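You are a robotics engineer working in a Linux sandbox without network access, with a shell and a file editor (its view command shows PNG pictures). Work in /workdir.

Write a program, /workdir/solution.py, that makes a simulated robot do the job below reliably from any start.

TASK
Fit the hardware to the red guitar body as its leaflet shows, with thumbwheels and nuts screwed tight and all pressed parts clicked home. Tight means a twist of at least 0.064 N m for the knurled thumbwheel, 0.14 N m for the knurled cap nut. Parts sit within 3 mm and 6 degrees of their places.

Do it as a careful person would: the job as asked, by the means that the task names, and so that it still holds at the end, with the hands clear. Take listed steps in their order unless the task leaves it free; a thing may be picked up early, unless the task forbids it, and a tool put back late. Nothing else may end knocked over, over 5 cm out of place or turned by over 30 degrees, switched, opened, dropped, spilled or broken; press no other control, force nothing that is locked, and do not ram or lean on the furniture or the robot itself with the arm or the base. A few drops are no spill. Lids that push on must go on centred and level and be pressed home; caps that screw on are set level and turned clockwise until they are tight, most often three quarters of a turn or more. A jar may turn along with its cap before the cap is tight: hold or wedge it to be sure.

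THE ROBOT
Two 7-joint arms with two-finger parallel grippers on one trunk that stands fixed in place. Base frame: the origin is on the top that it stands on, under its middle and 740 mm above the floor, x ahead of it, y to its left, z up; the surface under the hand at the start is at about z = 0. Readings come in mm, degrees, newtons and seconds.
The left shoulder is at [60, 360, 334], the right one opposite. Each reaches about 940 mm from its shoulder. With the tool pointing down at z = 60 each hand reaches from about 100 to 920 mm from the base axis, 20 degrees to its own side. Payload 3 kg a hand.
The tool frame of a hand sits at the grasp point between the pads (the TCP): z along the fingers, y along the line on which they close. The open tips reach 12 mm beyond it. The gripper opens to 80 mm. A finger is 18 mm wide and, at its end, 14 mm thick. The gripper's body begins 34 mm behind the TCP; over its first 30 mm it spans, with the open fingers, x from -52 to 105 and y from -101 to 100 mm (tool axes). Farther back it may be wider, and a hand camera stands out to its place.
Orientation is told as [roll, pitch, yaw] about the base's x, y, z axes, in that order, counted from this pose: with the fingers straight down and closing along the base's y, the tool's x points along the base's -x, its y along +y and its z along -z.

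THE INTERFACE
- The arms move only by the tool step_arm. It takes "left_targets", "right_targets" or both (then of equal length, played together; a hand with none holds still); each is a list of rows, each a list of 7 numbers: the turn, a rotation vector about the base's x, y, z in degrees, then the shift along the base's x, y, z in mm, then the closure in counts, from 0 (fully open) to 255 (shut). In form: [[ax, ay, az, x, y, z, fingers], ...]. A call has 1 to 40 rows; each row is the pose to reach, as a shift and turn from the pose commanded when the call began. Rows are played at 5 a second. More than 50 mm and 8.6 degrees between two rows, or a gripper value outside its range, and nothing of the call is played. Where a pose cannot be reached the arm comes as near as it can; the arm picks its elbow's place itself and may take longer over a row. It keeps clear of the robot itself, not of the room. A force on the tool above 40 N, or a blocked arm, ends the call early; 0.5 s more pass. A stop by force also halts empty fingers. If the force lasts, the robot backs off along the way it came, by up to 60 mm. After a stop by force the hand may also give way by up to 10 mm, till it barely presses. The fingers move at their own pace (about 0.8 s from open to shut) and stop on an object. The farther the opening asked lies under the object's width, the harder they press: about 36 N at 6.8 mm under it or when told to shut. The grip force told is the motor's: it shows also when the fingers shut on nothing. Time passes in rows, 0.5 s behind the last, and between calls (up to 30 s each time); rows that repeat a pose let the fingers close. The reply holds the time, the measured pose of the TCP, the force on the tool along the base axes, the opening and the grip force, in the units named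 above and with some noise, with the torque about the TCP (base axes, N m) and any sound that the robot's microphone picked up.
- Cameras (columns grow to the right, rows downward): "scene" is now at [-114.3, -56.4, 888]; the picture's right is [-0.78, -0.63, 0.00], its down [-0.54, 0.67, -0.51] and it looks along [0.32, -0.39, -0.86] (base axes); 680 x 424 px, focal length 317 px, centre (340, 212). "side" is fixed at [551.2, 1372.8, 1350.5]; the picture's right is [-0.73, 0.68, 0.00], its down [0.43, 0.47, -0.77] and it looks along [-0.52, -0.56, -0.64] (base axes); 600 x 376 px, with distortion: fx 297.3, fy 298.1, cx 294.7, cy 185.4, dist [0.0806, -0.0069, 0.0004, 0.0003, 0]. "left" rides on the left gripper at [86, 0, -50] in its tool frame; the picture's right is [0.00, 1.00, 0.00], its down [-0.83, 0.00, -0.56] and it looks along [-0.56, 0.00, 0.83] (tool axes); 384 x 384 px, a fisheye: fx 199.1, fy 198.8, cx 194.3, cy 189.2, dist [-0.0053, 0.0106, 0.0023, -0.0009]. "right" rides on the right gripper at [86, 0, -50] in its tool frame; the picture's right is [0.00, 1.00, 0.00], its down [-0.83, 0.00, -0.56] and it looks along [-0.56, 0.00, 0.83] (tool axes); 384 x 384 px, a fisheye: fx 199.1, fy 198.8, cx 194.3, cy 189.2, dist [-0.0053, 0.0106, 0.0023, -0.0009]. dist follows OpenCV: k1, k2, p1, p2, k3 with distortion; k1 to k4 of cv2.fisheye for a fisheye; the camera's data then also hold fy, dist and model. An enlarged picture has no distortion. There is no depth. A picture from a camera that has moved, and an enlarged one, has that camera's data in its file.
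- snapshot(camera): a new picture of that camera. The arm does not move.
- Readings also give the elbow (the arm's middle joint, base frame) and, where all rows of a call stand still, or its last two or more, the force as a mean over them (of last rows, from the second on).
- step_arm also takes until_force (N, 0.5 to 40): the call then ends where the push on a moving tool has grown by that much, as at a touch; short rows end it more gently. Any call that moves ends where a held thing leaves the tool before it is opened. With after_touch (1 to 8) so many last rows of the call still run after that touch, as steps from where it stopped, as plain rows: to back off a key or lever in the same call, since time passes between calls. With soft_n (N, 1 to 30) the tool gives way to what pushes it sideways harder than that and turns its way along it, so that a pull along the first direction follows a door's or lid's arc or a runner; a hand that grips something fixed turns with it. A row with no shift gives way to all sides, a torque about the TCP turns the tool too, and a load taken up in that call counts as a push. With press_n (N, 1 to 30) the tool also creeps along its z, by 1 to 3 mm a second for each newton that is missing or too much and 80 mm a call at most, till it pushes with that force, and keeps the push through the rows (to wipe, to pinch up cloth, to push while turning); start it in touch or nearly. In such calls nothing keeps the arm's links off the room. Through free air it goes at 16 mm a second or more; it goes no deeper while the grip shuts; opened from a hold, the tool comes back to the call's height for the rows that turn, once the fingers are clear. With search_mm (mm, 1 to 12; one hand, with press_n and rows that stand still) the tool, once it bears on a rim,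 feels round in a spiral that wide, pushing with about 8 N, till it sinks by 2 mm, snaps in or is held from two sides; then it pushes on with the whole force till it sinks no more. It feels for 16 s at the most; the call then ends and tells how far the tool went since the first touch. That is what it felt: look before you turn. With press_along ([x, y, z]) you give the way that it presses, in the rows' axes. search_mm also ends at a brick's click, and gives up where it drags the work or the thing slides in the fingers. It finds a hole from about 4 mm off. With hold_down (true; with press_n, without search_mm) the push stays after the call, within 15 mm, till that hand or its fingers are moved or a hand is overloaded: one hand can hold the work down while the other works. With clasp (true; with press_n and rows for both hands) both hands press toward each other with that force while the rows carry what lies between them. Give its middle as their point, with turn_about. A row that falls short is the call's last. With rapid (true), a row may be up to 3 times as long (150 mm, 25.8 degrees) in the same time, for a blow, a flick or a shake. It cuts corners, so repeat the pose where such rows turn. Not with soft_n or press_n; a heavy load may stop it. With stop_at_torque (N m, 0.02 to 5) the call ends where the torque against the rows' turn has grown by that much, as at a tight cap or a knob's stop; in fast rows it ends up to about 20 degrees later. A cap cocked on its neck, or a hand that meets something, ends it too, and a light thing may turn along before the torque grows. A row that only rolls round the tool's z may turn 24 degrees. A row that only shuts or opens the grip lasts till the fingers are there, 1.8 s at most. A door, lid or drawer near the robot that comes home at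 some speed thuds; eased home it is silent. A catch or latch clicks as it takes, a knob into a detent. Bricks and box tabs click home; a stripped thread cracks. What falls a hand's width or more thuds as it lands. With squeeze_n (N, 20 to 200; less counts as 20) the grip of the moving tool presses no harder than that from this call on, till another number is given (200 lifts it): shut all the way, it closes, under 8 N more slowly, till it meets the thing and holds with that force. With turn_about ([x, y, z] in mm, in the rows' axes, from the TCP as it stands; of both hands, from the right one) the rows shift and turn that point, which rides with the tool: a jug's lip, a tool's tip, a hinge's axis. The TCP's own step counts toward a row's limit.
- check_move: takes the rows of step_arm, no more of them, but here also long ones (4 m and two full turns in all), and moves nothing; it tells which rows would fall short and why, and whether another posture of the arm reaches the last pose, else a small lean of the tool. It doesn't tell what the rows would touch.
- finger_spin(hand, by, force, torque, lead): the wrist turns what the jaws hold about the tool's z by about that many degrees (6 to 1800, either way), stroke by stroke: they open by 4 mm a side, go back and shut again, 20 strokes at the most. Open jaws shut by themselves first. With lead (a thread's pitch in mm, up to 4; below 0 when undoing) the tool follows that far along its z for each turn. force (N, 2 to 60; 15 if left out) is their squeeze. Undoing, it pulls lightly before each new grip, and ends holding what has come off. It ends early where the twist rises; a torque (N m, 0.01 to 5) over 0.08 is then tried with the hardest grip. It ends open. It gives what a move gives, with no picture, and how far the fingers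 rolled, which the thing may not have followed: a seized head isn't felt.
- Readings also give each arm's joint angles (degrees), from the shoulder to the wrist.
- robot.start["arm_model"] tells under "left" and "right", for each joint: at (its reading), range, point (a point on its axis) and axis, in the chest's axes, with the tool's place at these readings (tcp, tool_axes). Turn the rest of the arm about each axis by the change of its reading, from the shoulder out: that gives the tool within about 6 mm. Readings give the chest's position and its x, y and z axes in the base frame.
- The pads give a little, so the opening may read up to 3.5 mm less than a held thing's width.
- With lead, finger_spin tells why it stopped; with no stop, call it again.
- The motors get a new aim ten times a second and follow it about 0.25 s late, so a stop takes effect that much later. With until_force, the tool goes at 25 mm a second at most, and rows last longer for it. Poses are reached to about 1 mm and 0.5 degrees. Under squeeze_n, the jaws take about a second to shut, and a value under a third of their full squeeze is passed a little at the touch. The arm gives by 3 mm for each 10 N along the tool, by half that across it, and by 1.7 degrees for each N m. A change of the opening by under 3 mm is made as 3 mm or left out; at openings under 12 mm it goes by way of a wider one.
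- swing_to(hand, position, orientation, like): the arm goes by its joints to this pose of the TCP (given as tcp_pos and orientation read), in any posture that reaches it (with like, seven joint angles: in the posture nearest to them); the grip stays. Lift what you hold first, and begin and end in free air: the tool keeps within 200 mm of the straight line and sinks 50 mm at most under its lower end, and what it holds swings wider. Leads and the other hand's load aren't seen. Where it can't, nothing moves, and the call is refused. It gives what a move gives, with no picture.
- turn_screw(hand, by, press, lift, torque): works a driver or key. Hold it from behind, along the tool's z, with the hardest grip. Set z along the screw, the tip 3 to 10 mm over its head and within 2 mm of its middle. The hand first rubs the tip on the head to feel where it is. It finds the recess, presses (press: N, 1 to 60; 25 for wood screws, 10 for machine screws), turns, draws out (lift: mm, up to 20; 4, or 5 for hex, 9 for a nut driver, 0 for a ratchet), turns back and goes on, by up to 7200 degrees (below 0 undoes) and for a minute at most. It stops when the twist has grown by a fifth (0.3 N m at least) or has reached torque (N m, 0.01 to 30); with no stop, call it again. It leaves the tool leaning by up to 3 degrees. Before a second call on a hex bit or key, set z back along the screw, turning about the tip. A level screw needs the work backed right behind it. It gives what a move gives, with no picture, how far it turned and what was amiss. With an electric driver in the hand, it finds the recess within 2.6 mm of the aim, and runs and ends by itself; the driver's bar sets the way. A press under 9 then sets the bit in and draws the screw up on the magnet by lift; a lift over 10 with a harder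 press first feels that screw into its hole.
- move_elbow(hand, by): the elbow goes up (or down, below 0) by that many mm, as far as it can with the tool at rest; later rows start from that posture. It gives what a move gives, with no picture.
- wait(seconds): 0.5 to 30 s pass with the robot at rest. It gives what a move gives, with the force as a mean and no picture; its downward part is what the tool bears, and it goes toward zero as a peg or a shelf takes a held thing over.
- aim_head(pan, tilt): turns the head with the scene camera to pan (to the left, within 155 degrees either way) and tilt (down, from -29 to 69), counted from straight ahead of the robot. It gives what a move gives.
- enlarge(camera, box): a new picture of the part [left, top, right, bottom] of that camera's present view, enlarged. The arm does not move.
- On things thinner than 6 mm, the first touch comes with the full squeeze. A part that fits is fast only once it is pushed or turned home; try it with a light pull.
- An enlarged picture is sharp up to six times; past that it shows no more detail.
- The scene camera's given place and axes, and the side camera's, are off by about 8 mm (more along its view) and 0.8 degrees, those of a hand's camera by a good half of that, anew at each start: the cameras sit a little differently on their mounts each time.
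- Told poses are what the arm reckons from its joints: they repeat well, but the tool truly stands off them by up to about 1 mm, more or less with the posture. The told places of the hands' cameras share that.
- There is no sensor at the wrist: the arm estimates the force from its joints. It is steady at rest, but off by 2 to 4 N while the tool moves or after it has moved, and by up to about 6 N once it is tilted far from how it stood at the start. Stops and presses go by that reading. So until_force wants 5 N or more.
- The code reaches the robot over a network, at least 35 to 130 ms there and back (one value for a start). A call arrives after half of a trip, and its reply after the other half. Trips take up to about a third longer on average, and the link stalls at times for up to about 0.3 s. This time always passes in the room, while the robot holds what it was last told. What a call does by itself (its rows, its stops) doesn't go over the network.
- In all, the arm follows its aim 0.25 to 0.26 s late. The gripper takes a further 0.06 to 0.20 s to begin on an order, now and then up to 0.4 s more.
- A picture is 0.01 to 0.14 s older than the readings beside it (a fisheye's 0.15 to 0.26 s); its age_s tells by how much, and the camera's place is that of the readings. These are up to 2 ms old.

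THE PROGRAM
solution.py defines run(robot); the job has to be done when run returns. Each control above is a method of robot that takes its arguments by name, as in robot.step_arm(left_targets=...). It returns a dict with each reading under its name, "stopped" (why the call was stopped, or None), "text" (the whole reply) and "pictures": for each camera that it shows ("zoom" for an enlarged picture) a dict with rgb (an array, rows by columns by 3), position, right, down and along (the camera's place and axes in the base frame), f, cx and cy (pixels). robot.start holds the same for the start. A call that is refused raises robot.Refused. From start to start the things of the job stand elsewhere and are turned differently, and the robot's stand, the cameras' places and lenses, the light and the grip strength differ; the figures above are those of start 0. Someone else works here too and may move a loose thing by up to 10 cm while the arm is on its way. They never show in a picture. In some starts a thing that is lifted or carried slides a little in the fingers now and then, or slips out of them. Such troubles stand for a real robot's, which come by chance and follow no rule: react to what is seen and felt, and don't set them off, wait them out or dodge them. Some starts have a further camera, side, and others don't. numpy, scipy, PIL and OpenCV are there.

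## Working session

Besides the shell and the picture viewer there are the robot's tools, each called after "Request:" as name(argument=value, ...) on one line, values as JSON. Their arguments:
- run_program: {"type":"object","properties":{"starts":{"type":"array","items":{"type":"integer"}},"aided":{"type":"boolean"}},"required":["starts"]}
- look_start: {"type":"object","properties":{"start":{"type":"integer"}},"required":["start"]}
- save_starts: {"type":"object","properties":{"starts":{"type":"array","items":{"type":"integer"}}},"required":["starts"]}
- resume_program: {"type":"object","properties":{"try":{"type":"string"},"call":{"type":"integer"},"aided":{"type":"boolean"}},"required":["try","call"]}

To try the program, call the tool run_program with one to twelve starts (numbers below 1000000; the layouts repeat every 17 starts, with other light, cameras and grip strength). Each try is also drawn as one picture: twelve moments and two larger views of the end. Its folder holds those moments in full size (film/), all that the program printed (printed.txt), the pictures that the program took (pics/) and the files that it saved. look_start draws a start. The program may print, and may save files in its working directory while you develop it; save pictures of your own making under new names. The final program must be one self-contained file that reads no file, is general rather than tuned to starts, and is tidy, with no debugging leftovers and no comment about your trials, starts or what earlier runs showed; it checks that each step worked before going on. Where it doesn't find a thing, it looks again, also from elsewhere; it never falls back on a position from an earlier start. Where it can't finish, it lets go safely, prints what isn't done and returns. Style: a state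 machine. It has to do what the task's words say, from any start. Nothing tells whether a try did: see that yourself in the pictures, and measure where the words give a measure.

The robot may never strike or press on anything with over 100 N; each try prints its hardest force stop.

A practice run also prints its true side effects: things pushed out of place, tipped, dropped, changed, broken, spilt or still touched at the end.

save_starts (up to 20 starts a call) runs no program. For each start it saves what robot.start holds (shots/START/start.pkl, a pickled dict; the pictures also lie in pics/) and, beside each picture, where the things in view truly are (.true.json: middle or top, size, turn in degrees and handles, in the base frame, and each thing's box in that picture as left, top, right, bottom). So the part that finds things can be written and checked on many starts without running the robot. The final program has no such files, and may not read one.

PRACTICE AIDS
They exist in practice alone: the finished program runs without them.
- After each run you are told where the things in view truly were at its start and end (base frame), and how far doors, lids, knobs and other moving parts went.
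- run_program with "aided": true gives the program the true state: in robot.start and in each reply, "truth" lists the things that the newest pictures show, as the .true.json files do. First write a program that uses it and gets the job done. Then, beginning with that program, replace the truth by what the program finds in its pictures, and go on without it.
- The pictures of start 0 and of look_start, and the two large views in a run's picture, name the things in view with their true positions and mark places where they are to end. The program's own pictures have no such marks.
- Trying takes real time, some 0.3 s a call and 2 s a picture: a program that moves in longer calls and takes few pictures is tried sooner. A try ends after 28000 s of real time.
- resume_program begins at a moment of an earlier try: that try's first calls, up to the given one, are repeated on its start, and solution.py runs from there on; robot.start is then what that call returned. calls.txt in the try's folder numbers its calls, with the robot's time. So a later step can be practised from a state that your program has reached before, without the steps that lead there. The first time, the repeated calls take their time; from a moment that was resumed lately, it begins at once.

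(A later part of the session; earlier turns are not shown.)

```bash
cd /workdir; cat src/60_grasp.py
```

```text
# ---------------------------------------------------------------------------------- choosing grasps

@dataclass
class Grasp:
    """A way to take a part, or with `push` a way to nudge it: the tool's pose in the part's frame, and its opening.

    A nudge meets the part's side or, as a `drag`, its crown; with an `arc` to follow, it rolls the part over.
    The arm and its posture are filled in once it is chosen.
    """
    grip: Grip
    tool: np.ndarray
    gap: float
    cost: float
    push: np.ndarray = None
    drag: bool = False
    arc: np.ndarray = None
    arm: Arm = None
    posture: np.ndarray = None


def way_out(room, tools):
    """The tool's shift for each mm that it rises: straight up, but near an arm's foot also outward, along the pads."""
    offsets = tools[..., None, :2, 3] - room.arm_feet
    distances = np.linalg.norm(offsets, axis=-1, keepdims=True)
    outward = (offsets / distances * (distances < 270)).sum(-2)
    along = unit(tools[..., :2, 0])
    slope = np.maximum(0.35, dot(outward, tools[..., :2, 2]) / tools[..., 2, 2])
    sideways = (slope * dot(outward, along))[..., None] * along
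    return np.concatenate([sideways, np.ones_like(sideways[..., :1])], -1)


def backed(room, tools, height):
    """Tool poses, drawn back on their way out by a height."""
    tools = tools.copy()
    tools[..., :3, 3] += np.asarray(height)[..., None] * way_out(room, tools)
    return tools


def way_in(arm, tools):
    """The poses from the end of a journey down to the tool's pose."""
    return [backed(arm.room, tools, np.maximum(arm.hover(tools) - tools[..., 2, 3], 42)), backed(arm.room, tools, 35), tools]


def crowding(clearance):
    return np.where(clearance > 0.5, 8, 60) * np.maximum(0, 6 - clearance) ** 2


def bite(grip, tool):
    """How far into the pads a grip's faces reach, for a tool pose in the grip's frame."""
    x, _, z = ((grip.face - tool[:3, 3]) @ tool[:3, :3]).T
    return np.minimum(9 - np.abs(x), 12 - z).max()


def make_grasp(grip, turn, x, tips, skew=0.0, pitch=0.0, aside=0.0):
    """The grasp at a grip with the hand turned, shifted along the faces, skewed and pitched.

    A hand that stands `aside` opens wider, and draws the part to its middle as it shuts.
    """
    height = tips + 4 * np.cos(np.radians(pitch)) + 9 * abs(np.sin(np.radians(pitch)))
    tool = pose(yaw=turn) @ pose(x, 0, height, yaw=skew, pitch=pitch) @ pose(z=8) @ FINGERS_DOWN
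    gap = np.clip((grip.width + 18 * abs(np.sin(np.radians(skew)))) / np.cos(np.radians(skew)) + 7, 14, 80)
    aside = np.clip(aside, gap / 2 - 40, 40 - gap / 2)
    shallow = max(0, (4 if grip.pivot else 5.5) - bite(grip, tool))
    cost = 2 * abs(x) + 0.08 * pitch ** 2 + 0.25 * skew ** 2 + 3 * abs(aside) + 25 * shallow ** 2.5
    return Grasp(grip, grip.frame @ tool @ pose(y=aside), gap + 2 * abs(aside), cost)


def fouling(shape, grasp):
    """How deep the fingers would cut into the parts of a shape that are wider than the grip."""
    x, y, z = np.abs(carry(inverse(grasp.tool), shape.corners) + 50 * UP).T
    return max(0, np.min([10 - x, y - grasp.grip.width / 2 - 2, grasp.gap / 2 + 15 - y, 63 - z], 0).max())


def end_grasps(kind):
    """The grasps at one end of a long part that let the other end stick out beyond the fingers."""
    grip = kind.grips[0]
    return [replace(make_grasp(grip, turn, grip.length / 2 - 5, 1, pitch=pitch), cost=5 * (52 - pitch))
            for pitch in (52, 48, 44, 38) for turn in (0, 180)]


RAKES = (TAILPIECE, BRIDGE)
LONG_PARTS = (*RAKES, PANEL, RING)
FINGERTIP = box_skin(np.array((-9, 0, 12)), np.array((9, 14.5, 12)), 1.5)


def fingertips(opening):
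    """Points on the fingertip that the opening's sign tells, or on both if the opening is small, and the fingers' gap."""
    if abs(opening) < 45:
        return FINGERTIP * (1, 2, 1) - (0, 14.5, 0), 0
    gap = min(abs(opening), 80)
    return (FINGERTIP + (0, gap / 2, 0)) * (1, np.sign(opening), 1), gap


def make_nudge(kind, tips, gap, drag, bearing, length, yaw, pitch, roll, x, y):
    """A stroke that moves a part with the points `tips` of the hand.

    A drag meets the part's crown at x, y; a push comes x across the part's middle, at the height y.
    """
    tool, stroke = pose(yaw=yaw, pitch=pitch, roll=roll) @ FINGERS_DOWN, pose(yaw=bearing)
    tips = carry(tool, tips)
    shift = -np.r_[tips[tips[:, 2] < tips[:, 2].min() + 8, :2].mean(0), tips[:, 2].min()]
    if drag:
        shift += (x * (kind.crown.length / 2 + 8), y * (kind.crown.width / 2 + 8), 0)
        outside = np.maximum(kind.crown.distance(tips + shift) + 2, 0)
        nearest = np.argmin(100 * outside + tips[:, 2] + 0.01 * tips @ stroke[:3, 0])
        contact = tips[nearest] + shift
        shift[2] += kind.crown.top - contact[2]
        tipping = kind.body.distance(contact + 0.5 * kind.crown.top * stroke[:3, 0])
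        cost = 60 + 150 * (not kind.symmetry) + 150 * outside[nearest] + 40 * max(0, tipping + 1) + 10 * contact[2]
    else:
        rim, normals = (points @ stroke[:2, :2] for points in kind.rim)
        back = np.flatnonzero(normals[:, 0] < -0.05)
        back = back[np.argsort(rim[back, 1])]
        shift += 12 * x * stroke[:3, 1] + (1.2 + abs(y) * (kind.body.top - 3.7)) * UP
        along, across, height = ((tips + shift) @ stroke[:3, :3]).T
        across = across + np.array([[-2.5], [0], [2.5]])
        ahead = (along - np.interp(across, rim[back, 1], rim[back, 0]) - 100 * np.maximum(height - kind.body.top + 2.2, 0)
                 - 10 * np.maximum(np.abs(across) - 0.95 * rim[back[-1], 1], 0))
        met = across[range(3), ahead.argmax(1)]
        glance = np.maximum(np.abs(np.interp(met, rim[back, 1], normals[back, 1])), np.abs(met) / kind.radius).mean()
        length = min(length, 6 + 7 / (glance + 0.02)) + 3
        shift -= (max(ahead[1].max(), along.min()) + 3) * stroke[:3, 0]
        cost = 400 * glance ** 2 + 4 * height[ahead[1].argmax()] + 150 * max(0, height.min() - kind.body.top + 3)
    tool[:3, 3] = shift
    return Grasp(None, tool, gap, cost + 0.06 * (pitch ** 2 + roll ** 2), push=length * stroke[:3, 0], drag=drag)


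def make_topple(form, side, turn):
    """The stroke with two fingertips that rolls a long part over, from its side or back toward its foot."""
    body = form.upright.body
    section = carry(form.lie, box_skin((0, -body.width / 2, body.foot), np.array((0, body.width / 2, body.top)), 0.5))
    corners, tips = carry(form.lie, form.shape.shape.corners), section[:, 2].max() - 3.5
    section = section[section[:, 2] >= tips]
    contact = section[np.argmin(side * section[:, 1] + 0.01 * section[:, 2])] * (0, 1, 1)
    start, arc = contact - (0, 3 * side, 0), [contact]
    for _ in range(int(min(lean(form.lie) - 20, 75) / 5)):
        pivot = pose(*corners[np.argmin(corners[:, 2] - 0.05 * side * corners[:, 1])])
        roll = pivot @ pose(roll=-5 * side) @ inverse(pivot)
        corners, arc = carry(roll, corners), arc + [carry(roll, arc[-1])]
    tool = pose(0, start[1] - 9 * side, tips + 12, yaw=90 + turn) @ FINGERS_DOWN
    return Grasp(None, tool, 58, 0, push=(arc[-1] - start) * (1, 1, 0), arc=np.array(arc) - start)


PITCHES = np.arange(-70, 71, 2)
DOWNWARD = np.array([-(pose(pitch=pitch) @ FINGERS_DOWN)[2, :3] for pitch in PITCHES])   # in the tool frame


@cache
def hand_depths():
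    """How far the hand reaches below the TCP at each of those pitches."""
    return (np.vstack(hand_skin()) @ DOWNWARD.T).max(0)


def righting(form, grip, held):
    """The least lean with which a held, tipped part can be set down, and the hand's pitch for that; None if it is no gain."""
    part = held @ form.lie
    leans = np.degrees(np.arccos(np.clip(-DOWNWARD @ part[:3, 2], -1, 1)))
    depths = (carry(part, form.shape.shape.corners) @ DOWNWARD.T).max(0)
    leans[(depths < hand_depths() + 1.5) | (leans > 45) & (not grip.pivot)] = np.inf
    best = np.argmin(leans + 0.4 * np.maximum(np.abs(PITCHES) - 52, 0))
    return (leans[best], PITCHES[best]) if leans[best] < lean(form.lie) else (lean(form.lie), None)


def cheapest(arm, options, rolling=False, onward=lambda item: []):
    """Of (cost, tool pose, item) options, the one that the arm does best: its whole cost, posture and item."""
    best, tried = (np.inf, None, None), []
    for cost, tool, item in sorted(options, key=lambda option: option[0]):
        if cost + 40 > best[0] or len(tried) > 60:
            break
        if any(np.abs(tool - other)[:3, :3].max() < 0.06 and apart(tool, other) < 5 for other in tried):
            continue
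        posture, effort = arm.plan(*way_in(arm, tool), *onward(item), rolling=rolling)
        tried.append(tool)
        if cost + effort < best[0]:
            best = cost + effort, posture, item
    return best


class Approach:
    """Finds the best way to get at a part among its surroundings."""

    def __init__(self, arms, room, part, random):
        self.arms, self.room, self.part, self.random = arms, room, part, random
        self.relief = Relief(room, part.pose[:3, 3], part)

    def best_of(self, arm, grasps, surcharge=0):
        def onward(grasp):
            return [] if grasp.push is None else way_in(arm, self.part.pose @ pose(*grasp.push) @ grasp.tool)[::-1]

        options = [(grasp.cost, self.part.pose @ grasp.tool, grasp) for grasp in grasps if grasp.cost < 1200]
        cost, posture, grasp = cheapest(arm, options, onward=onward)
        return replace(grasp or Grasp(None, None, 0, 0), cost=cost + surcharge, arm=arm, posture=posture)

    def to_fit(self):
        """The best grasp for fitting the part; its cost is infinite if there is none."""
        return self.best_of(self.arms[0], self.square(self.arms[0]))

    def to_move(self):
        """The best grasp for getting the part to a better place."""
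        best = self.to_fit()
        for surcharge, arm in zip((0, 100), self.arms):
            if best.cost > surcharge + 150:
                best = min(best, self.best_of(arm, self.slanted(arm), surcharge), key=lambda grasp: grasp.cost)
        return best

    def to_topple(self):
        """The best stroke for rolling a long part toward its foot, if it cannot be turned over in the hand."""
        form, best = self.part.kind, Grasp(None, None, 0, np.inf)
        if form.upright in LONG_PARTS and lean(form.lie) > 45 and abs(form.lie[2, 0]) < 0.2:
            strokes = [make_topple(form, side, turn) for side in (1, -1) for turn in (0, 180) if side * form.lie[2, 1] > -0.1]
            tools, gaps = self.part.pose @ np.array([stroke.tool for stroke in strokes]), np.full(len(strokes), 58)
            for surcharge, arm in zip((0, 100), self.arms):
                for stroke, cost in zip(strokes, self.hardship(arm, tools, gaps, None)):
                    landing = carry(self.part.pose @ pose(*1.2 * stroke.push, 0), at_height(form.rim[0], 2))
                    stroke.cost = cost + crowding(self.relief.distance(landing).min()) + 300 * (self.part.pose[2, 3] > 3)
                best = min(best, self.best_of(arm, strokes, surcharge), key=lambda grasp: grasp.cost)
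        return best

    def to_nudge(self, best):
        """The best stroke of the fingertips, unless the grasp `best` is better."""
        for surcharge, arm in zip((300, 400), self.arms):
            if best.cost > surcharge + 150:
                nudges = [nudge for drag in {False, bool(self.part.kind.crown)} for nudge in self.nudges(arm, fingertips, drag)]
                best = min(best, self.best_of(arm, nudges, surcharge), key=lambda grasp: grasp.cost)
        return best

    def to_wield(self):
        """The best grasp for using the part as a rake."""
        return self.best_of(self.arms[0], self.weigh(self.arms[0], end_grasps(self.part.kind), self.part))

    def to_rake(self, rake, held):
        """The best stroke with the far end of a held part. Each try that has left the part where it is makes it dearer."""
        skin = carry(held, rake.skin(1.5, 7))
        end, arm = skin[skin[:, 2] > skin[:, 2].max() - 22], self.arms[0].carrying(carry(held, rake.skin(8)))
        in_vain = sum(apart(place, self.part.pose) < 4 for place, _ in self.room.tried)
        return self.best_of(arm, self.nudges(arm, lambda _: (end, rake.body.width), False), 70 * in_vain)

    def is_within_grasp(self):
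        """Whether the right hand, once it is empty, will get round the part with ease."""
        arm = self.arms[0].carrying()
        return self.best_of(arm, self.slanted(arm)).cost < 280

    def elbow_room(self, tool, gap):
        """The shortest shift that frees the held part and the fingers from what they touch, or lie under."""
        rim = carry(self.part.pose, at_height(self.part.kind.body.outline()[0], self.part.kind.body.top))
        shifts = ground_grid((0, 0), 8, 2, 0).reshape(-1, 3)
        free = np.minimum(self.relief.distance(rim + shifts[:, None]).min(1),
                          self.relief.clearance(np.array([pose(*shift) for shift in shifts]) @ tool, gap))
        return shifts[np.argmax(np.minimum(free, 2) - 0.2 * np.linalg.norm(shifts, axis=1))]

    def hardship(self, arm, tools, gaps, part):
        """What tool poses cost for passing things narrowly, for being out of reach and for having been tried in vain."""
        hover, near, _ = way_in(arm, tools)
        clearance = self.relief.clearance(tools, gaps, part, arm.load)
        slanted = (np.linalg.norm(near[:, :2, 3] - tools[:, :2, 3], axis=1) > 1) & (clearance > 0)
        if slanted.any():
            passing = self.relief.clearance((tools + 0.7 * (near - tools))[slanted], gaps[slanted], load=arm.load)
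            clearance[slanted] = np.minimum(clearance[slanted], passing)
        cost = crowding(clearance) + crowding(np.minimum(arm.kinematics.reach(tools), arm.kinematics.reach(hover)) + 3)
        for place, tried in self.room.tried:
            if apart(place, self.part.pose) < 4:
                cost += 200 * np.exp(-np.square(tools - tried)[:, :3, :3].sum((1, 2)) / 0.1)
        return cost

    def weigh(self, arm, grasps, part):
        """Adds to each grasp's cost what its surroundings make it cost, also by hiding the part from the camera."""
        if not grasps:
            return []
        tools = part.pose @ np.array([grasp.tool for grasp in grasps])
        gaps, widths = np.array([(grasp.gap, grasp.grip.width) for grasp in grasps]).T
        top = carry(part.pose, part.kind.body.top * UP)
        eyes = (backed(self.room, tools, 40) @ CAMERA)[:, None, :3, 3]
        blind = self.relief.distance(top + np.arange(10, 90, 8)[:, None] * unit(eyes - top)).min(1) < 0
        shutting = np.minimum(self.relief.finger_clearance(tools, widths), self.relief.finger_clearance(tools, 0 * widths))
        costs = self.hardship(arm, tools, gaps, part) + crowding(shutting + 4)
        for grasp, cost in zip(grasps, costs + 70 * blind):
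            grasp.cost += cost
        return grasps

    def square(self, arm):
        """The grasps that serve to fit the part."""
        kind, lowest = self.part.kind, 0.9 - self.part.pose[2, 3]
        grasps = [replace(make_grasp(grip, turn, x, max(grip.tips, lowest)), cost=2 * abs(x))
                  for grip in kind.grips if grip.tips is not None
                  for turn in range(0, 360, 180 if kind.symmetry else 10) for x in {0, grip.near, -grip.near}]
        return self.weigh(arm, grasps, self.part)

    def breed(self, first, spread, make, brood=250):
        """Draws values about the first ones, then again and again about the best; keeps one for each way of the hand."""
        means, best = first, {}
        for narrowing in (1, *np.geomspace(0.5, 0.02, 11)):
            values = means + narrowing * spread * self.random.normal(size=means.shape)
            for row, grasp in zip(values, make(values)):
                way = tuple(np.round(grasp.tool[:2, :3] * (0, 3, 6)).ravel())
                if way not in best or grasp.cost < best[way][0].cost:
                    best[way] = grasp, row
            ranked = sorted(best.values(), key=lambda entry: entry[0].cost)
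            means = np.resize([row for _, row in ranked[:int(8 + 60 * narrowing)]], (brood, len(spread)))
        return [grasp for grasp, _ in ranked]

    def slanted(self, arm):
        """Grasps for a tight place, or for a part that has to be turned back up."""
        kind = self.part.kind
        grips = [grip for grip in kind.grips if abs(grip.frame[2, 1]) < 0.45]
        if not grips:
            return []

        def make(index, turn, x, rise, skew, pitch, aside):
            grip = grips[int(index)]
            tips = grip.foot + 1 + np.clip(rise, 0, 1) * (grip.top - grip.foot - 3)
            skew = np.clip(skew, -40, 40) * bool(grip.length > grip.width if kind is kind.upright else grip.length and kind.upright.dome)
            grasp = make_grasp(grip, turn, x * (grip.length + 14), tips, skew, np.clip(pitch, -56, 56),
                               aside - np.clip(aside, -10, 10))
            if kind.upright in (SWITCH, JACK, PANEL):
                grasp.cost += 60 * fouling(kind.upright.shape, replace(grasp, tool=inverse(kind.lie) @ grasp.tool)) ** 2
            if kind is not kind.upright and any(other.pivot for other in grips):
                left = righting(kind, grip, inverse(grasp.tool))[0]
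                falls_back = 0.6 * kind.upright.tipping_angle < left and lean(kind.lie) < 110
                grasp.cost += min(0, 6 * (max(left, 8) - max(lean(kind.lie) - 75, 8)) + 120 * falls_back - 300)
            return grasp

        first = np.array([(k % len(grips), 180 * self.random.integers(2), 0, 0.3, 0, 0, 0) for k in range(1000)])
        spread = np.array([0, 120 * (not kind.symmetry), 0.3, 0.4, 18, 25, 20])
        return self.breed(first, spread, lambda values: self.weigh(arm, [make(*row) for row in values], self.part))

    @cached_property
    def way_to_go(self):
        """A plan that tells how far the part has to slide from each cell till it lies in the open."""
        centre, room = self.part.pose[:3, 3], self.room
        grid = ground_grid(centre, 300, 3, centre[2] + 1)
        free = Relief(room, centre, self.part, cell=1).distance(grid, floor=False) - self.part.kind.body.width / 2
        in_the_open = (free > 35) & (room.distance(grid + 60 * UP) > 90) & (room.from_feet(grid) > 130)
        step = np.float32(np.where(free > -3, 3 + np.clip(6 - free, 0, 6), 300))
        far = np.float32(~in_the_open) * 1e4
        for _ in range(140):
            straight, diagonal = (cv2.erode(far, cv2.getStructuringElement(shape, (3, 3)))
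                                  for shape in (cv2.MORPH_CROSS, cv2.MORPH_RECT))
            far = np.minimum(far, np.minimum(straight + step, diagonal + 1.41 * step))
        return far

    def nudges(self, arm, tips, drag):
        """Strokes along a free way that bring the part nearer to the open. `tips` gives what makes them, for an opening."""
        part, kind = self.part, self.part.kind
        rim = carry(part.pose, at_height(kind.body.outline(4)[0], 2))
        touching = min(self.relief.distance(rim).min(), 2)

        def make(values):
            values = np.clip(values, (-90, -np.inf, 6, -np.inf, -45, -30, -1.2, -1), (90, np.inf, 90, np.inf, 45, 30, 1.2, 1))
            nudges = [make_nudge(kind, *tips(row[0]), drag, *row[1:]) for row in values]
            tools, gaps = part.pose @ np.array([nudge.tool for nudge in nudges]), np.array([nudge.gap for nudge in nudges])
            strokes = np.array([nudge.push for nudge in nudges]) @ part.pose[:3, :3].T
            slides = strokes - 3 * unit(strokes) * (not drag)
            gains = self.way_to_go[100, 100] - pick(self.way_to_go, 100 + slides[:, 1::-1] / 3)[:, 0]
            free = self.relief.distance(rim + slides[:, None] * np.linspace(0.1, 1, 7)[:, None, None, None]).min((0, 2))
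            costs = (np.array([nudge.cost for nudge in nudges]) + 3000 / np.maximum(gains, 2) + 10 * np.maximum(0, 2 - gains)
                     + 100 * np.maximum(0, touching - 0.7 - free))
            worst = self.hardship(arm, tools, gaps, part)
            for share in (1, 0.5, 0.25, 0.75):
                hopeful = costs + worst < 2500
                if hopeful.any():
                    moved = tools[hopeful]
                    moved[:, :3, 3] += share * strokes[hopeful]
                    worst[hopeful] = np.maximum(worst[hopeful], self.hardship(arm, moved, gaps[hopeful], None))
            for nudge, cost in zip(nudges, costs + worst):
                nudge.cost = cost
            return nudges

        return self.breed(np.tile((0, 0, 25, 0, 0, 0, 0, 0), (3000, 1)), np.array([60, 120, 25, 120, 18, 9, 0.5, 0.5]), make, 500)


def choose_spot(arm, taker, room, part, held, gap, uses, random):
    """A roomy place on the mat for a held part: the arm's posture above it and the part's pose there, or None for both.

    Each of the `uses` is a choice of grasps; the arm `taker` will be able to make one of each there.
    """
    centre = carry(room.guitar, np.array([0.0, 60, -GUITAR_TOP]))
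    relief, body = Relief(room, centre, part, cell=2), part.kind.body

    def room_around(points):
        return np.minimum(relief.distance(points, floor=False), room.distance(points + 150 * UP) - 40)

    def ease_of(spots, grasp):
        tools = spots @ grasp.tool
        return np.minimum(relief.clearance(tools, gap), taker.kinematics.reach(tools))

    def serves(spot):
        return all(any(ease_of(spot[None], grasp) > 2 and taker.plan(*way_in(taker, spot @ grasp.tool))[1] < 250
                       for grasp in use) for use in uses)

    middles = ground_grid(centre, (330, 420), 20, 1).reshape(-1, 3)
    middles = middles[room_around(middles) > body.width / 2 + 12]
    spots = np.array([pose(x, y, yaw=yaw) for x, y, _ in middles for yaw in range(0, 360, 30)])
    middles, around = spots[:, :3, 3], room_around(carry(spots, at_height(body.outline(15)[0], 1))).min(1)
    costs = 3 * np.maximum(0, [75 - around, np.abs(np.linalg.norm(middles[:, :2] - taker.foot, axis=1) - 520) - 190,
                               110 - middles[:, 0], 200 - room.from_feet(middles)]).sum(0)
    costs += 0.08 * np.linalg.norm(middles - part.pose[:3, 3], axis=1) + 30 * random.random(len(costs))
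    order = np.argsort(costs)
    order = order[(around[order] > 12) & (arm.kinematics.reach(spots[order] @ inverse(held)) > 5)][:1500]
    for batch in np.array_split(order, 15) if len(order) > 15 else ():
        free = np.min([relief.clearance(spots[batch] @ inverse(held), gap)]
                      + [np.max([ease_of(spots[batch], grasp) for grasp in use], 0) for use in uses], 0)
        ranked = sorted(zip((costs[batch] + crowding(free - 4))[free > 2], batch[free > 2]))[:25]
        options = ((cost, spots[k] @ inverse(held), spots[k]) for cost, k in ranked if serves(spots[k]))
        _, posture, spot = cheapest(arm, list(itertools.islice(options, 8)))
        if spot is not None:
            return posture, spot
    return None, None
```

```bash
cd /workdir; cat src/25_parts.py src/30_room.py
```

```text
# ---------------------------------------------------------------------------------- the kit

# The guitar's frame lies on its top, in the middle of the bridge pickup's cavity, with y toward the neck.
GUITAR_TOP = 50.0
OFF_THE_BENCH = 26.0    # what stands higher is on the guitar
GUITAR_OUTLINE = np.array([
    (-114, -154), (-85, -166), (-43, -177), (-24, -178), (20, -178), (51, -175), (74, -168), (108, -154), (127, -138),
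    (142, -117), (150, -91), (151, -72), (148, -53), (138, -23), (113, 22), (108, 40), (105, 57), (107, 80), (115, 103),
    (121, 132), (123, 149), (122, 167), (109, 200), (98, 214), (81, 222), (68, 216), (62, 205), (56, 179), (50, 170),
    (42, 165), (34, 179), (25, 184), (0, 187), (-25, 184), (-35, 178), (-43, 152), (-50, 148), (-60, 149), (-75, 168),
    (-85, 177), (-97, 179), (-116, 159), (-120, 140), (-121, 114), (-119, 96), (-111, 65), (-111, 46), (-119, 13),
    (-144, -35), (-151, -65), (-152, -83), (-149, -101), (-141, -123), (-131, -138)], float)
GUITAR_CAVITIES = [patch(0, 0, 71.4, 39.4, 0), patch(0, 88, 71.4, 39.4, 0), patch(-78, 78, 27.9, 49.9, 0),
                   patch(-92, -66, 26.9, 141.6, 0), disc(88, 147, 17.4, 0), disc(-42, -142.8, 14.3, 0)]
NECK_POCKET = patch(0, 154.5, 55, 67, 0)
CAVITY_FLOORS = (*zip(GUITAR_CAVITIES, (-12, -12, -17, -21)), (NECK_POCKET, -15.5))
GUITAR_FIXTURES = Shape(
    [block for x in (-1, 1) for block in (disc(37 * x, -44, 11, 0, 3.2), disc(37 * x, -44, 4, 3.2, 21),
                                          disc(41 * x, -90, 6, 0, 23.3), disc(41 * x, 0, 3, 0, 5.6),
                                          disc(41 * x, 88, 3, 0, 5.6), disc(-92, -66 + 78.5 * x, 3, 0, 3.5))]
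    + [block for x, y in ((-65.7, 120), (-64.9, 39)) for block in (disc(x, y, 13, 0, 5), disc(x, y, 3.5, 5, 10))]
    + [disc(x, y, 22, -50, -21) for x, y in ((-122.5, 55), (116, 66), (1.5, -189.5), (0, 198.5))])
GUARD_OUTLINE = (
    (51.3, 17.9), (48.9, 22.1), (45.3, 25.1), (41.2, 26.9), (34.9, 27.8), (26.5, 27.1), (3.5, 23.5), (-22.1, 21.9),
    (-29.3, 20.8), (-35.7, 18.7), (-40.9, 15.2), (-44.5, 10.9), (-47.3, 6.2), (-49.8, 0.6), (-51.9, -6.2),
    (-53.4, -12.8), (-53.3, -17.5), (-51.6, -21.1), (-47.9, -23.6), (-40.4, -25.3), (-30, -25.9), (3.7, -25.3),
    (33.2, -27.7), (42, -27.2), (47.8, -25.2), (52.2, -20.1), (54.3, -12.8), (54.7, -5.1), (54.4, 3.2), (53, 12.7))
POTS = (-57, -19, 19, 57)
SADDLES = np.arange(-2.5, 3)


@dataclass
class Grip:
    """Two faces of a part that the pads can take, `width` apart; on a round part their `length` is 0.

    To fit the part, the fingertips go to the height `tips`, up to `near` mm from the faces' middle.
    A grip without that height serves only to move the part. About a round or a `pivot` grip the part can be turned over.
    """
    width: float
    length: float
    foot: float
    top: float
    tips: float = None
    near: float = 0.0
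    frame: np.ndarray = field(default_factory=pose)
    pivot: bool = False

    @cached_property
    def face(self):
        """Points midway between the two faces."""
        return np.array([(x, 0, z) for x in np.linspace(-0.5, 0.5, 1 + int(self.length / 3)) * self.length
                         for z in np.linspace(self.foot, self.top, 5)])

    def tipped(self, lie):
        """The grip as it offers itself on a part that lies in the pose `lie`."""
        frame = lie @ self.frame
        along = unit(np.cross(frame[:3, 1], UP))
        frame[:3, 0], frame[:3, 2] = along, np.cross(along, frame[:3, 1])
        frame[:3, 3] = carry(lie @ self.frame, self.face.mean(0))
        face = carry(inverse(frame) @ lie @ self.frame, self.face)
        top = face[:, 2].max()
        grip = Grip(self.width, np.ptp(face[:, 0]), min(-top, top - 9), top, frame=frame, pivot=self.pivot or not self.length)
        grip.face = face
        return grip


# Colours as they differ from the mat's, on the scale of View.tones: lightness, red over green, green over blue.
STEEL, BLACK, GOLD, CREAM = (0.5, 0.21, -0.05), (-0.4, 0.16, -0.08), (0.1, 0.38, 0.56), (0.5, 0.23, 0.02)
WHITE, NAVY, ORANGE, GLARE = (0.7, 0.2, -0.12), (-0.2, 0.02, -0.28), (-0.1, 0.63, 0.84), (0.6, 0.15, 0.1)


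@dataclass(eq=False)
class Kind:
    """A kind of part. It looks the same after each turn by `symmetry` degrees; 0 stands for a round part.

    It is laid out at the height `rest`. A fingertip can drag it by its `crown`.
    After a fall it may lie turned about its x axis by one of its `rolls`, and show its `hidden` marks and its `dome`.
    """
    name: str
    colour: tuple
    shape: Shape
    symmetry: int
    grips: list
    rest: float = 0.0
    crown: Block = None
    rolls: tuple = ()
    hidden: list = field(default_factory=list)
    dome: list = None

    def __post_init__(self):
        self.upright, self.lie = self, pose()

    @cached_property
    def forms(self):
        """The kind itself, and the other ways in which it can lie on a level floor."""
        return [self, *(Tipped(self, pose(roll=roll)) for roll in self.rolls)]

    def turns(self, step=10):
        return range(0, 360, self.symmetry or step)

    @property
    def height(self):
        return max(block.top for block in self.shape.blocks + self.shape.marks)

    @property
    def body(self):
        return max(self.shape.blocks, key=lambda block: block.length * block.width)

    @cached_property
    def probes(self):
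        """Points on the part that have its colour."""
        rim, normals = self.body.outline()
        return at_height(rim - min(2.2, self.body.width / 12) * normals, self.body.top)

    @cached_property
    def rim(self):
        return self.body.outline(1)

    @property
    def radius(self):
        return max(self.body.length, self.body.width) / 2

    @property
    def tipping_angle(self):
        return np.degrees(np.arctan2(min(self.shape.blocks, key=lambda block: block.foot).width, 0.94 * self.height))

    def skin(self, spacing, levels=2):
        """Points round the part's body, at several heights."""
        return np.vstack([at_height(self.body.outline(spacing)[0], z) for z in np.linspace(0, self.height, levels)])

    def distance(self, points):
        """Room to the side of the part or, counted threefold, above it."""
        return np.maximum(self.body.distance(points), 3 * (points[..., 2] - self.height))

    @cached_property
    def main_edges(self):
        """The edges that mark the part from high above, and that lie at about one height."""
        points, tangents = self.shape.edges(1e4 * UP)
        main = (np.abs(points[:, 2] - self.body.top - 1.5) < 3) | (self is not self.upright)
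        return points[main], tangents[main]


class Tipped(Kind):
    """A kind of part as it lies when it is turned by `tip`, in a frame that is level again."""

    def __init__(self, kind, tip):
        marks = kind.shape.marks + kind.hidden
        shape = DomedShape(kind.body, kind.dome, marks) if kind.dome else Shape(kind.shape.blocks, marks)
        low, high = (bound(carry(tip, shape.corners), 0) for bound in (np.min, np.max))
        lie, over = pose(*-(low + high)[:2] / 2, -low[2]) @ tip, lean(tip) > 175
        box = Block(0, 0, *(high - low)[:2], min(kind.body.corner if over else 2, *(high - low)[:2] / 2), 0, (high - low)[2])
        grips = [grip if kind.symmetry else replace(grip, frame=pose(yaw=90)) for grip in kind.grips]
        if kind.dome:
            end = kind.dome[-1]
            grips.append(Grip(end.top, end.width, -end.width / 4, end.width / 4, frame=pose(z=end.top / 2, roll=90)))
        super().__init__(kind.name, kind.colour, TippedShape(box, shape, lie), kind.symmetry if over else 360,
                         [grip.tipped(lie) for grip in grips if abs((lie @ grip.frame)[2, 1]) < 0.45])
        self.upright, self.lie = kind, lie
        rim, body = kind.body.outline()[0], kind.body
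        spots = carry(lie, np.r_[kind.probes, at_height(kind.probes[:, :2], body.foot), at_height(rim, (body.foot + body.top) / 2)])
        self.probes = spots[~self.shape.hides(spots, 1e4 * UP)]


def form_of(kind, T):
    """The form in which a part of a kind lies when it has the pose T, and that form's level pose."""
    if kind.symmetry:
        yaw, tip = heading(T), pose(yaw=-heading(T)) @ pose(*-T[:3, 3]) @ T
    else:
        yaw, tip = np.degrees(np.arctan2(T[0, 2], -T[1, 2])), pose(roll=lean(T))
    if kind.symmetry == 180 and tip[2, 1] < 0:
        yaw, tip = yaw + 180, pose(yaw=180) @ tip @ pose(yaw=180)
    form = next((form for form in kind.forms if lean(tip @ inverse(form.lie)) < max(3, 90 / kind.radius)), None)
    form, middle = form or Tipped(kind, tip), kind.height / 2 * UP
    return form, pose(*carry(T, middle), yaw=yaw) @ pose(*-carry(form.lie, middle))


def holes(spacing, diameter, z, y=0.0):
    return [disc(side * spacing / 2, y, diameter, z) for side in (-1, 1)]


def pickup(name, colour):
    poles = [disc(x, y, 4.6, 20.6) for x in (-25, 25) for y in (-9, 9)]
    return Kind(name, colour, Shape([Block(0, 0, 70, 38, 2, 0, 19.6)], poles), 180,
                [Grip(38, 66, 0, 19.6, 13.5, 10), Grip(70, 34, 0, 19.6, frame=pose(yaw=90), pivot=True)],
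                crown=patch(0, 0, 68, 36, 19.6), rolls=(90, 180))


TAILPIECE = Kind("tailpiece", GOLD, Shape([Block(0, 0, 102, 19.2, 9.6, 0, 13)], holes(82, 6.5, 13)), 180,
                 [Grip(19, 82, 0, 13, 2, 12), Grip(13, 70, -9.6, 9.6, frame=pose(z=6.5, roll=90))],
                 crown=patch(0, 0, 94, 17, 13), rolls=(90,), hidden=holes(82, 6.5, 0))
THUMBWHEEL = Kind("thumbwheel", STEEL, Shape([disc(0, 0, 21, 0, 7)], [disc(0, 0, 5.4, 7)]), 0,
                  [Grip(21, 0, 0, 7, 1.5)], rolls=(90,), hidden=[disc(0, 0, 5.4, 0)])
BRIDGE = Kind("bridge", STEEL, Shape(
    [Block(0, 0, 88.4, 15.2, 7.6, 0, 11)] + [Block(10.4 * k, -0.7 * k, 8.5, 4, 0, 14.4, 14.5) for k in SADDLES],
    holes(74, 4.7, 11) + [patch(10.4 * k, 0, 9.2, 11.5, 11) for k in SADDLES]), 180,
    [Grip(15, 73, 0, 11, 2, 9), Grip(14.5, 50, -3.5, 3.5, frame=pose(z=7.2, roll=90))],
    crown=patch(0, 0, 82, 13, 11), rolls=(90, 180), hidden=holes(74, 4.7, 0))
CAP_NUT = Kind("cap nut", GOLD, Shape([disc(0, 0, 17.4, 0, 13.4)]), 0, [Grip(17.5, 0, 0, 13, 3)],
               crown=disc(0, 0, 10, 15.2), rolls=(90, 180), hidden=[disc(0, 0, 6.3, 0)], dome=[disc(0, 0, 14.2, 15.2)])
BATTERY = Kind("battery", NAVY, Shape([Block(-1.75, 0, 45, 26, 2, 0, 16.6)], [patch(13.35, 0, 10.8, 22.6, 17)]), 360,
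               [Grip(26.5, 42, 0, 17, 11, 6), Grip(48.5, 25, 0, 17, frame=pose(yaw=90), pivot=True)],
               crown=patch(-2, 0, 43, 24, 17), rolls=(90, -90, 180))
BLACK_PICKUP, GOLD_PICKUP = pickup("black pickup", BLACK), pickup("gold pickup", GOLD)
PICKGUARD = Kind("pickguard", WHITE,
                 Shape([Plate(0, 0, 106, 50, 15, 0, 3, np.array(GUARD_OUTLINE))], holes(81, 4.3, 3, -13)), 360,
                 [Grip(48, 6, -3, 3, -2.5, frame=pose(-16, -1.7, yaw=2), pivot=True)],
                 rest=14, rolls=(180,), hidden=holes(81, 4.3, 0, -13))
RING = Kind("pickup ring", CREAM,
            Shape([Block(0, 0, 92, 48, 3, 0, 7)], holes(82, 3.7, 7) + [patch(0, 0, 71.5, 39.4, 7)]), 180,
            [Grip(4.3, 20, 0, 7, 3, frame=pose(y=side * 21.85)) for side in (1, -1)], rest=14)
SWITCH = Kind("toggle switch", CREAM,
              Shape([disc(0, 0, 16, 0, 14), disc(0, 0, 32, 14, 16), disc(0, 0, 15, 16, 25), disc(0, 0, 4, 25, 36)]), 0,
              [Grip(15.5, 0, 16, 25, 17), Grip(4, 0, 25, 36), Grip(32, 0, 14, 16), Grip(16, 0, 0, 14)], rolls=(60, 125))
JACK = Kind("output jack", GOLD,
            Shape([disc(0, 0, 13, 0, 14), disc(0, 0, 30, 14, 16), disc(0, 0, 15.7, 16, 25.2)], [disc(0, 0, 5.6, 25.2)]), 0,
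            [Grip(16, 0, 16, 25.2, 17), Grip(30, 0, 14, 16), Grip(13, 0, 0, 14)], rolls=(59, 128, 180))
PANEL = Kind("control panel", STEEL, Shape(
    [Block(0, 0, 170.6, 34.4, 17.2, 12, 14.2)] + [block for x in POTS for block in (
        disc(x, 0, 23, 0, 12), disc(x, 0, 11.5, 14.2, 16.7), disc(x, 0, 5.3, 16.7, 29.5))], holes(157, 3.4, 14.2)), 180,
    [Grip(43.3, 0, 16.7, 29.5, 17.5, frame=pose(yaw=90)), Grip(34, 90, 4, 14.2)], rolls=(65, 133))
SWITCH_CAP = Kind("switch cap", ORANGE, Shape([disc(0, 0, 10.7, 0, 12.5)], [disc(0, 0, 5, 18)]), 0,
                  [Grip(10.7, 0, 0, 12.5, 4)], rest=22, rolls=(90,), hidden=[disc(0, 0, 4.4, 0)],
                  dome=[disc(0, 0, 9, 15.5), disc(0, 0, 5.4, 18)])
KNOB = Kind("knob", BLACK, Shape([disc(0, 0, 19.6, 0, 14)], [disc(0, 0, 12.2, 18.2)]), 0, [Grip(20, 0, 0, 15, 4)],
            crown=disc(0, 0, 12.2, 18.2), rolls=(90, 180), hidden=[disc(0, 0, 6, 0)],
            dome=[disc(0, 0, 18, 16.3), disc(0, 0, 14, 17.6)])


@dataclass(eq=False)
class Part:
    """A part that has been seen, with its pose in the base frame. It is `sighted` once it was seen from close above."""
    kind: Kind
    pose: np.ndarray
    score: float = 0.0
    sighted: bool = False
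    fitted: bool = False
    tries: int = 0


@dataclass(eq=False)
class Seat:
    """A part's place in the guitar's frame, and how the part goes in.

    Counted from the seated height, the part meets its posts or its hole at `entry` and first rests at `catch`.
    It is screwed down to `torque`, or it snaps home under the fingertips at `press`: their x, y, yaw and opening.
    """
    step: int
    kind: Kind
    pose: np.ndarray
    entry: float
    catch: float = 0.0
    torque: float = 0.0
    press: tuple = None
    done: bool = False


def leaflet():
    """The seats in the order of the leaflet's steps."""
    middle = (0, 0, 0, 0)
    return [Seat(2, TAILPIECE, pose(0, -90), 23.3),
            *(Seat(2, THUMBWHEEL, pose(x, -44, 3.2), 17.8, 3.3, torque=0.09) for x in (37, -37)),
            Seat(3, BRIDGE, pose(0, -44, 10.2), 10.8),
            *(Seat(3, CAP_NUT, pose(x, -90, 13), 10.3, 6.4, torque=0.19) for x in (41, -41)),
            Seat(4, BATTERY, pose(-78, 78, -15.6, yaw=-90), 15.6, 5.3),
            Seat(4, BLACK_PICKUP, pose(0, 0, -11), 11),
            Seat(4, GOLD_PICKUP, pose(0, 88, -11), 11),
            Seat(5, PICKGUARD, pose(-78.3, 79.4, 5, yaw=90.55), 5, 1.8, press=(0, -13, 90, 44)),
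            Seat(5, RING, pose(0, 0), 8.6, 5.8, press=(0, 0, 90, 74)),
            Seat(5, RING, pose(0, 88), 8.6, 5.8, press=(0, 0, 90, 74)),
            Seat(6, SWITCH, pose(88, 147, -14), 14, 1.5, press=middle),
            Seat(6, JACK, pose(-42, -142.8, -14), 14, 1.5, press=middle),
            Seat(6, PANEL, pose(-92, -66, -12, yaw=90), 12, 1.2, press=(0, 0, 90, 30)),
            Seat(7, SWITCH_CAP, pose(88, 147, 11), 12, 2, press=middle),
            *(Seat(7, KNOB, pose(-92, -66 + y, 4.7), 12.8, 1.6, press=middle) for y in POTS)]


# ---------------------------------------------------------------------------------- the room

class Room:
    """The workstation round the guitar: its walls, its two leaflets and all that lies on the bench."""

    BENCH_EDGE, WALL_AHEAD, WALL_RIGHT = -435, 369, -454   # in the guitar's frame
    LEAFLETS = ((165.5, -189, 233, 56.5, 345), (79, 499, 1050, 0, 320))   # front, from y, to y, foot, top

    def __init__(self):
        self.guitar = None
        self.parts = []
        self.clutter = []
        self.arm_feet = []
        self.decoys = []         # sightings that turned out to be something else
        self.tried = []          # where a part lay, and the tool pose that was tried on it there

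    @property
    def loose(self):
        return [part for part in self.parts if not part.fitted]

    @property
    def guitar_outline(self):
        return carry(self.guitar, at_height(GUITAR_OUTLINE, 0))

    def distance(self, points, graze=0.0):
        """Distance from the walls, the leaflets on their stands and the robot's camera mast.

        The leaflets' card needs less of a margin than the rest, by `graze`.
        """
        d = np.hypot(points[..., 0] + 15, points[..., 1]) - 65
        if self.guitar is None:
            return d
        x, y, z = np.moveaxis(carry(inverse(self.guitar), points) + (0, 0, GUITAR_TOP), -1, 0)
        d = np.minimum(d, np.minimum(self.WALL_AHEAD - x, y - self.WALL_RIGHT))
        for front, first, last, foot, top in self.LEAFLETS:
            before, beside = (front - x) * 0.866 + (z - foot) * 0.5, np.maximum(first - y, y - last)
            sheet = np.maximum(np.maximum(before, np.maximum(foot - z, z - top)), beside + np.clip(-before - 12, 0, 60))
            stand = np.maximum(np.maximum(front - x - 0.5, beside - 9.5), 3 * (z - foot))
            d = np.minimum(d, np.minimum(sheet + graze, stand))
        return d

    def from_feet(self, points):
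        """Distance from the space round the arms' feet that the robot keeps its hands out of."""
        x, y = (points[..., axis, None] - np.array(self.arm_feet)[:, axis] for axis in (0, 1))
        return np.maximum(np.hypot(x, y) - 104.5, x - 100.5).min(-1)

    def trespass(self, tool):
        """By how much the hand's body reaches into that space."""
        return max(0, -self.from_feet(carry(tool, hand_skin()[1])).min())

    def is_free(self, grid, floor, foot_radius=75):
        """Which cells of a plan lie where a part can stand at that height: on the guitar's top, or off it."""
        outline = self.guitar_outline[:, 1::-1] - grid[0, 0, 1::-1]
        cell = grid[1, 0, 0] - grid[0, 0, 0]
        guitar = cv2.fillPoly(np.zeros(grid.shape[:2], np.uint8), [np.round(outline / cell).astype(np.int32)], 1)
        local = carry(inverse(self.guitar), grid)
        free = (guitar == (floor > OFF_THE_BENCH)) & (self.distance(grid) > 0) & (local[..., 0] > self.BENCH_EDGE)
        for x, y in self.arm_feet:
            free &= np.hypot(grid[..., 0] - x, grid[..., 1] - y) > foot_radius
        for peg in GUITAR_FIXTURES.blocks[-4:]:
            free &= peg.distance(local) > 3
        return free

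    def solids(self, without=None):
        """The upper outlines of all that is known on the bench, in the order in which they cover one another."""
        outlines = []
        for outline in self.clutter:
            bears = without and without.pose[2, 3] > 3 and encloses(outline, without.pose)
            outlines.append(np.minimum(outline, (np.inf, np.inf, without.pose[2, 3])) if bears else outline)
        for shape, T in [(GUITAR_FIXTURES, self.guitar)] + [(p.kind.shape, p.pose) for p in self.parts if p is not without]:
            outlines += [carry(T, at_height(rim, block.top)) for block, rim, _ in shape.outlines]
        outlines.sort(key=lambda outline: outline[:, 2].max())
        lower = sum(outline[:, 2].max() < GUITAR_TOP for outline in outlines)
        cavities = [carry(self.guitar, at_height(cavity.outline()[0], floor)) for cavity, floor in CAVITY_FLOORS]
        return outlines[:lower] + [self.guitar_outline] + cavities + outlines[lower:]


class Relief:
    """The heights round a place on the bench, and how far a hand keeps from them."""

    SIZE = 660

    def __init__(self, room, centre, without=None, cell=0.6):
        self.room, self.cell, self.corner = room, cell, centre[:2] - self.SIZE * cell / 2
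        heights = np.zeros((self.SIZE, self.SIZE), np.float32)
        for solid in room.solids(without):
            cv2.fillPoly(heights, [np.round((solid[:, 1::-1] - self.corner[::-1]) / self.cell).astype(np.int32)],
                         np.ceil(2 * solid[:, 2].max() - 0.1) / 2)
        self.levels = []
        for level in np.unique(heights[heights > 0]):
            solid = (heights >= level).astype(np.uint8)
            outside, inside = (cv2.distanceTransform(mask, cv2.DIST_L2, 5) for mask in (1 - solid, solid))
            self.levels.append((level, ((outside - inside) * self.cell).ravel()))

    def distance(self, points, floor=True):
        """Room to the side; room above counts threefold, since heights are known better."""
        cells = np.clip(np.round((points[..., :2] - self.corner) / self.cell).astype(int), 0, self.SIZE - 1)
        cells = cells[..., 0] * self.SIZE + cells[..., 1]
        d = np.minimum(self.room.distance(points, graze=4), 8 * points[..., 2] - 3 if floor else np.inf)
        d = np.minimum(d, self.room.from_feet(points) + 20)
        for level, sideways in self.levels:
            d = np.minimum(d, np.maximum(sideways[cells], 3 * (points[..., 2] - level)))
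        return d

    def finger_clearance(self, tools, gaps):
        """How far the fingers keep from everything, for each of a stack of tool poses and their openings."""
        finger = hand_skin()[0] + np.multiply.outer(gaps, (0, 0.5, 0))[..., None, :]
        return np.minimum(*(self.distance(carry(tools, finger * (1, side, 1))).min(1) for side in (1, -1)))

    def clearance(self, tools, gaps, part=None, load=()):
        """The same for the whole hand and its load. Of a part that it is to take, only the fingers may come near."""
        body = carry(tools, hand_skin()[1])
        free = np.minimum(self.distance(body), 4 * self.room.from_feet(body))
        if part:
            free = np.minimum(free, part.kind.distance(carry(inverse(part.pose), body)))
        if len(load):
            free = np.c_[free, self.distance(carry(tools, load)) - 1]
        return np.minimum(free.min(1), self.finger_clearance(tools, gaps))
```

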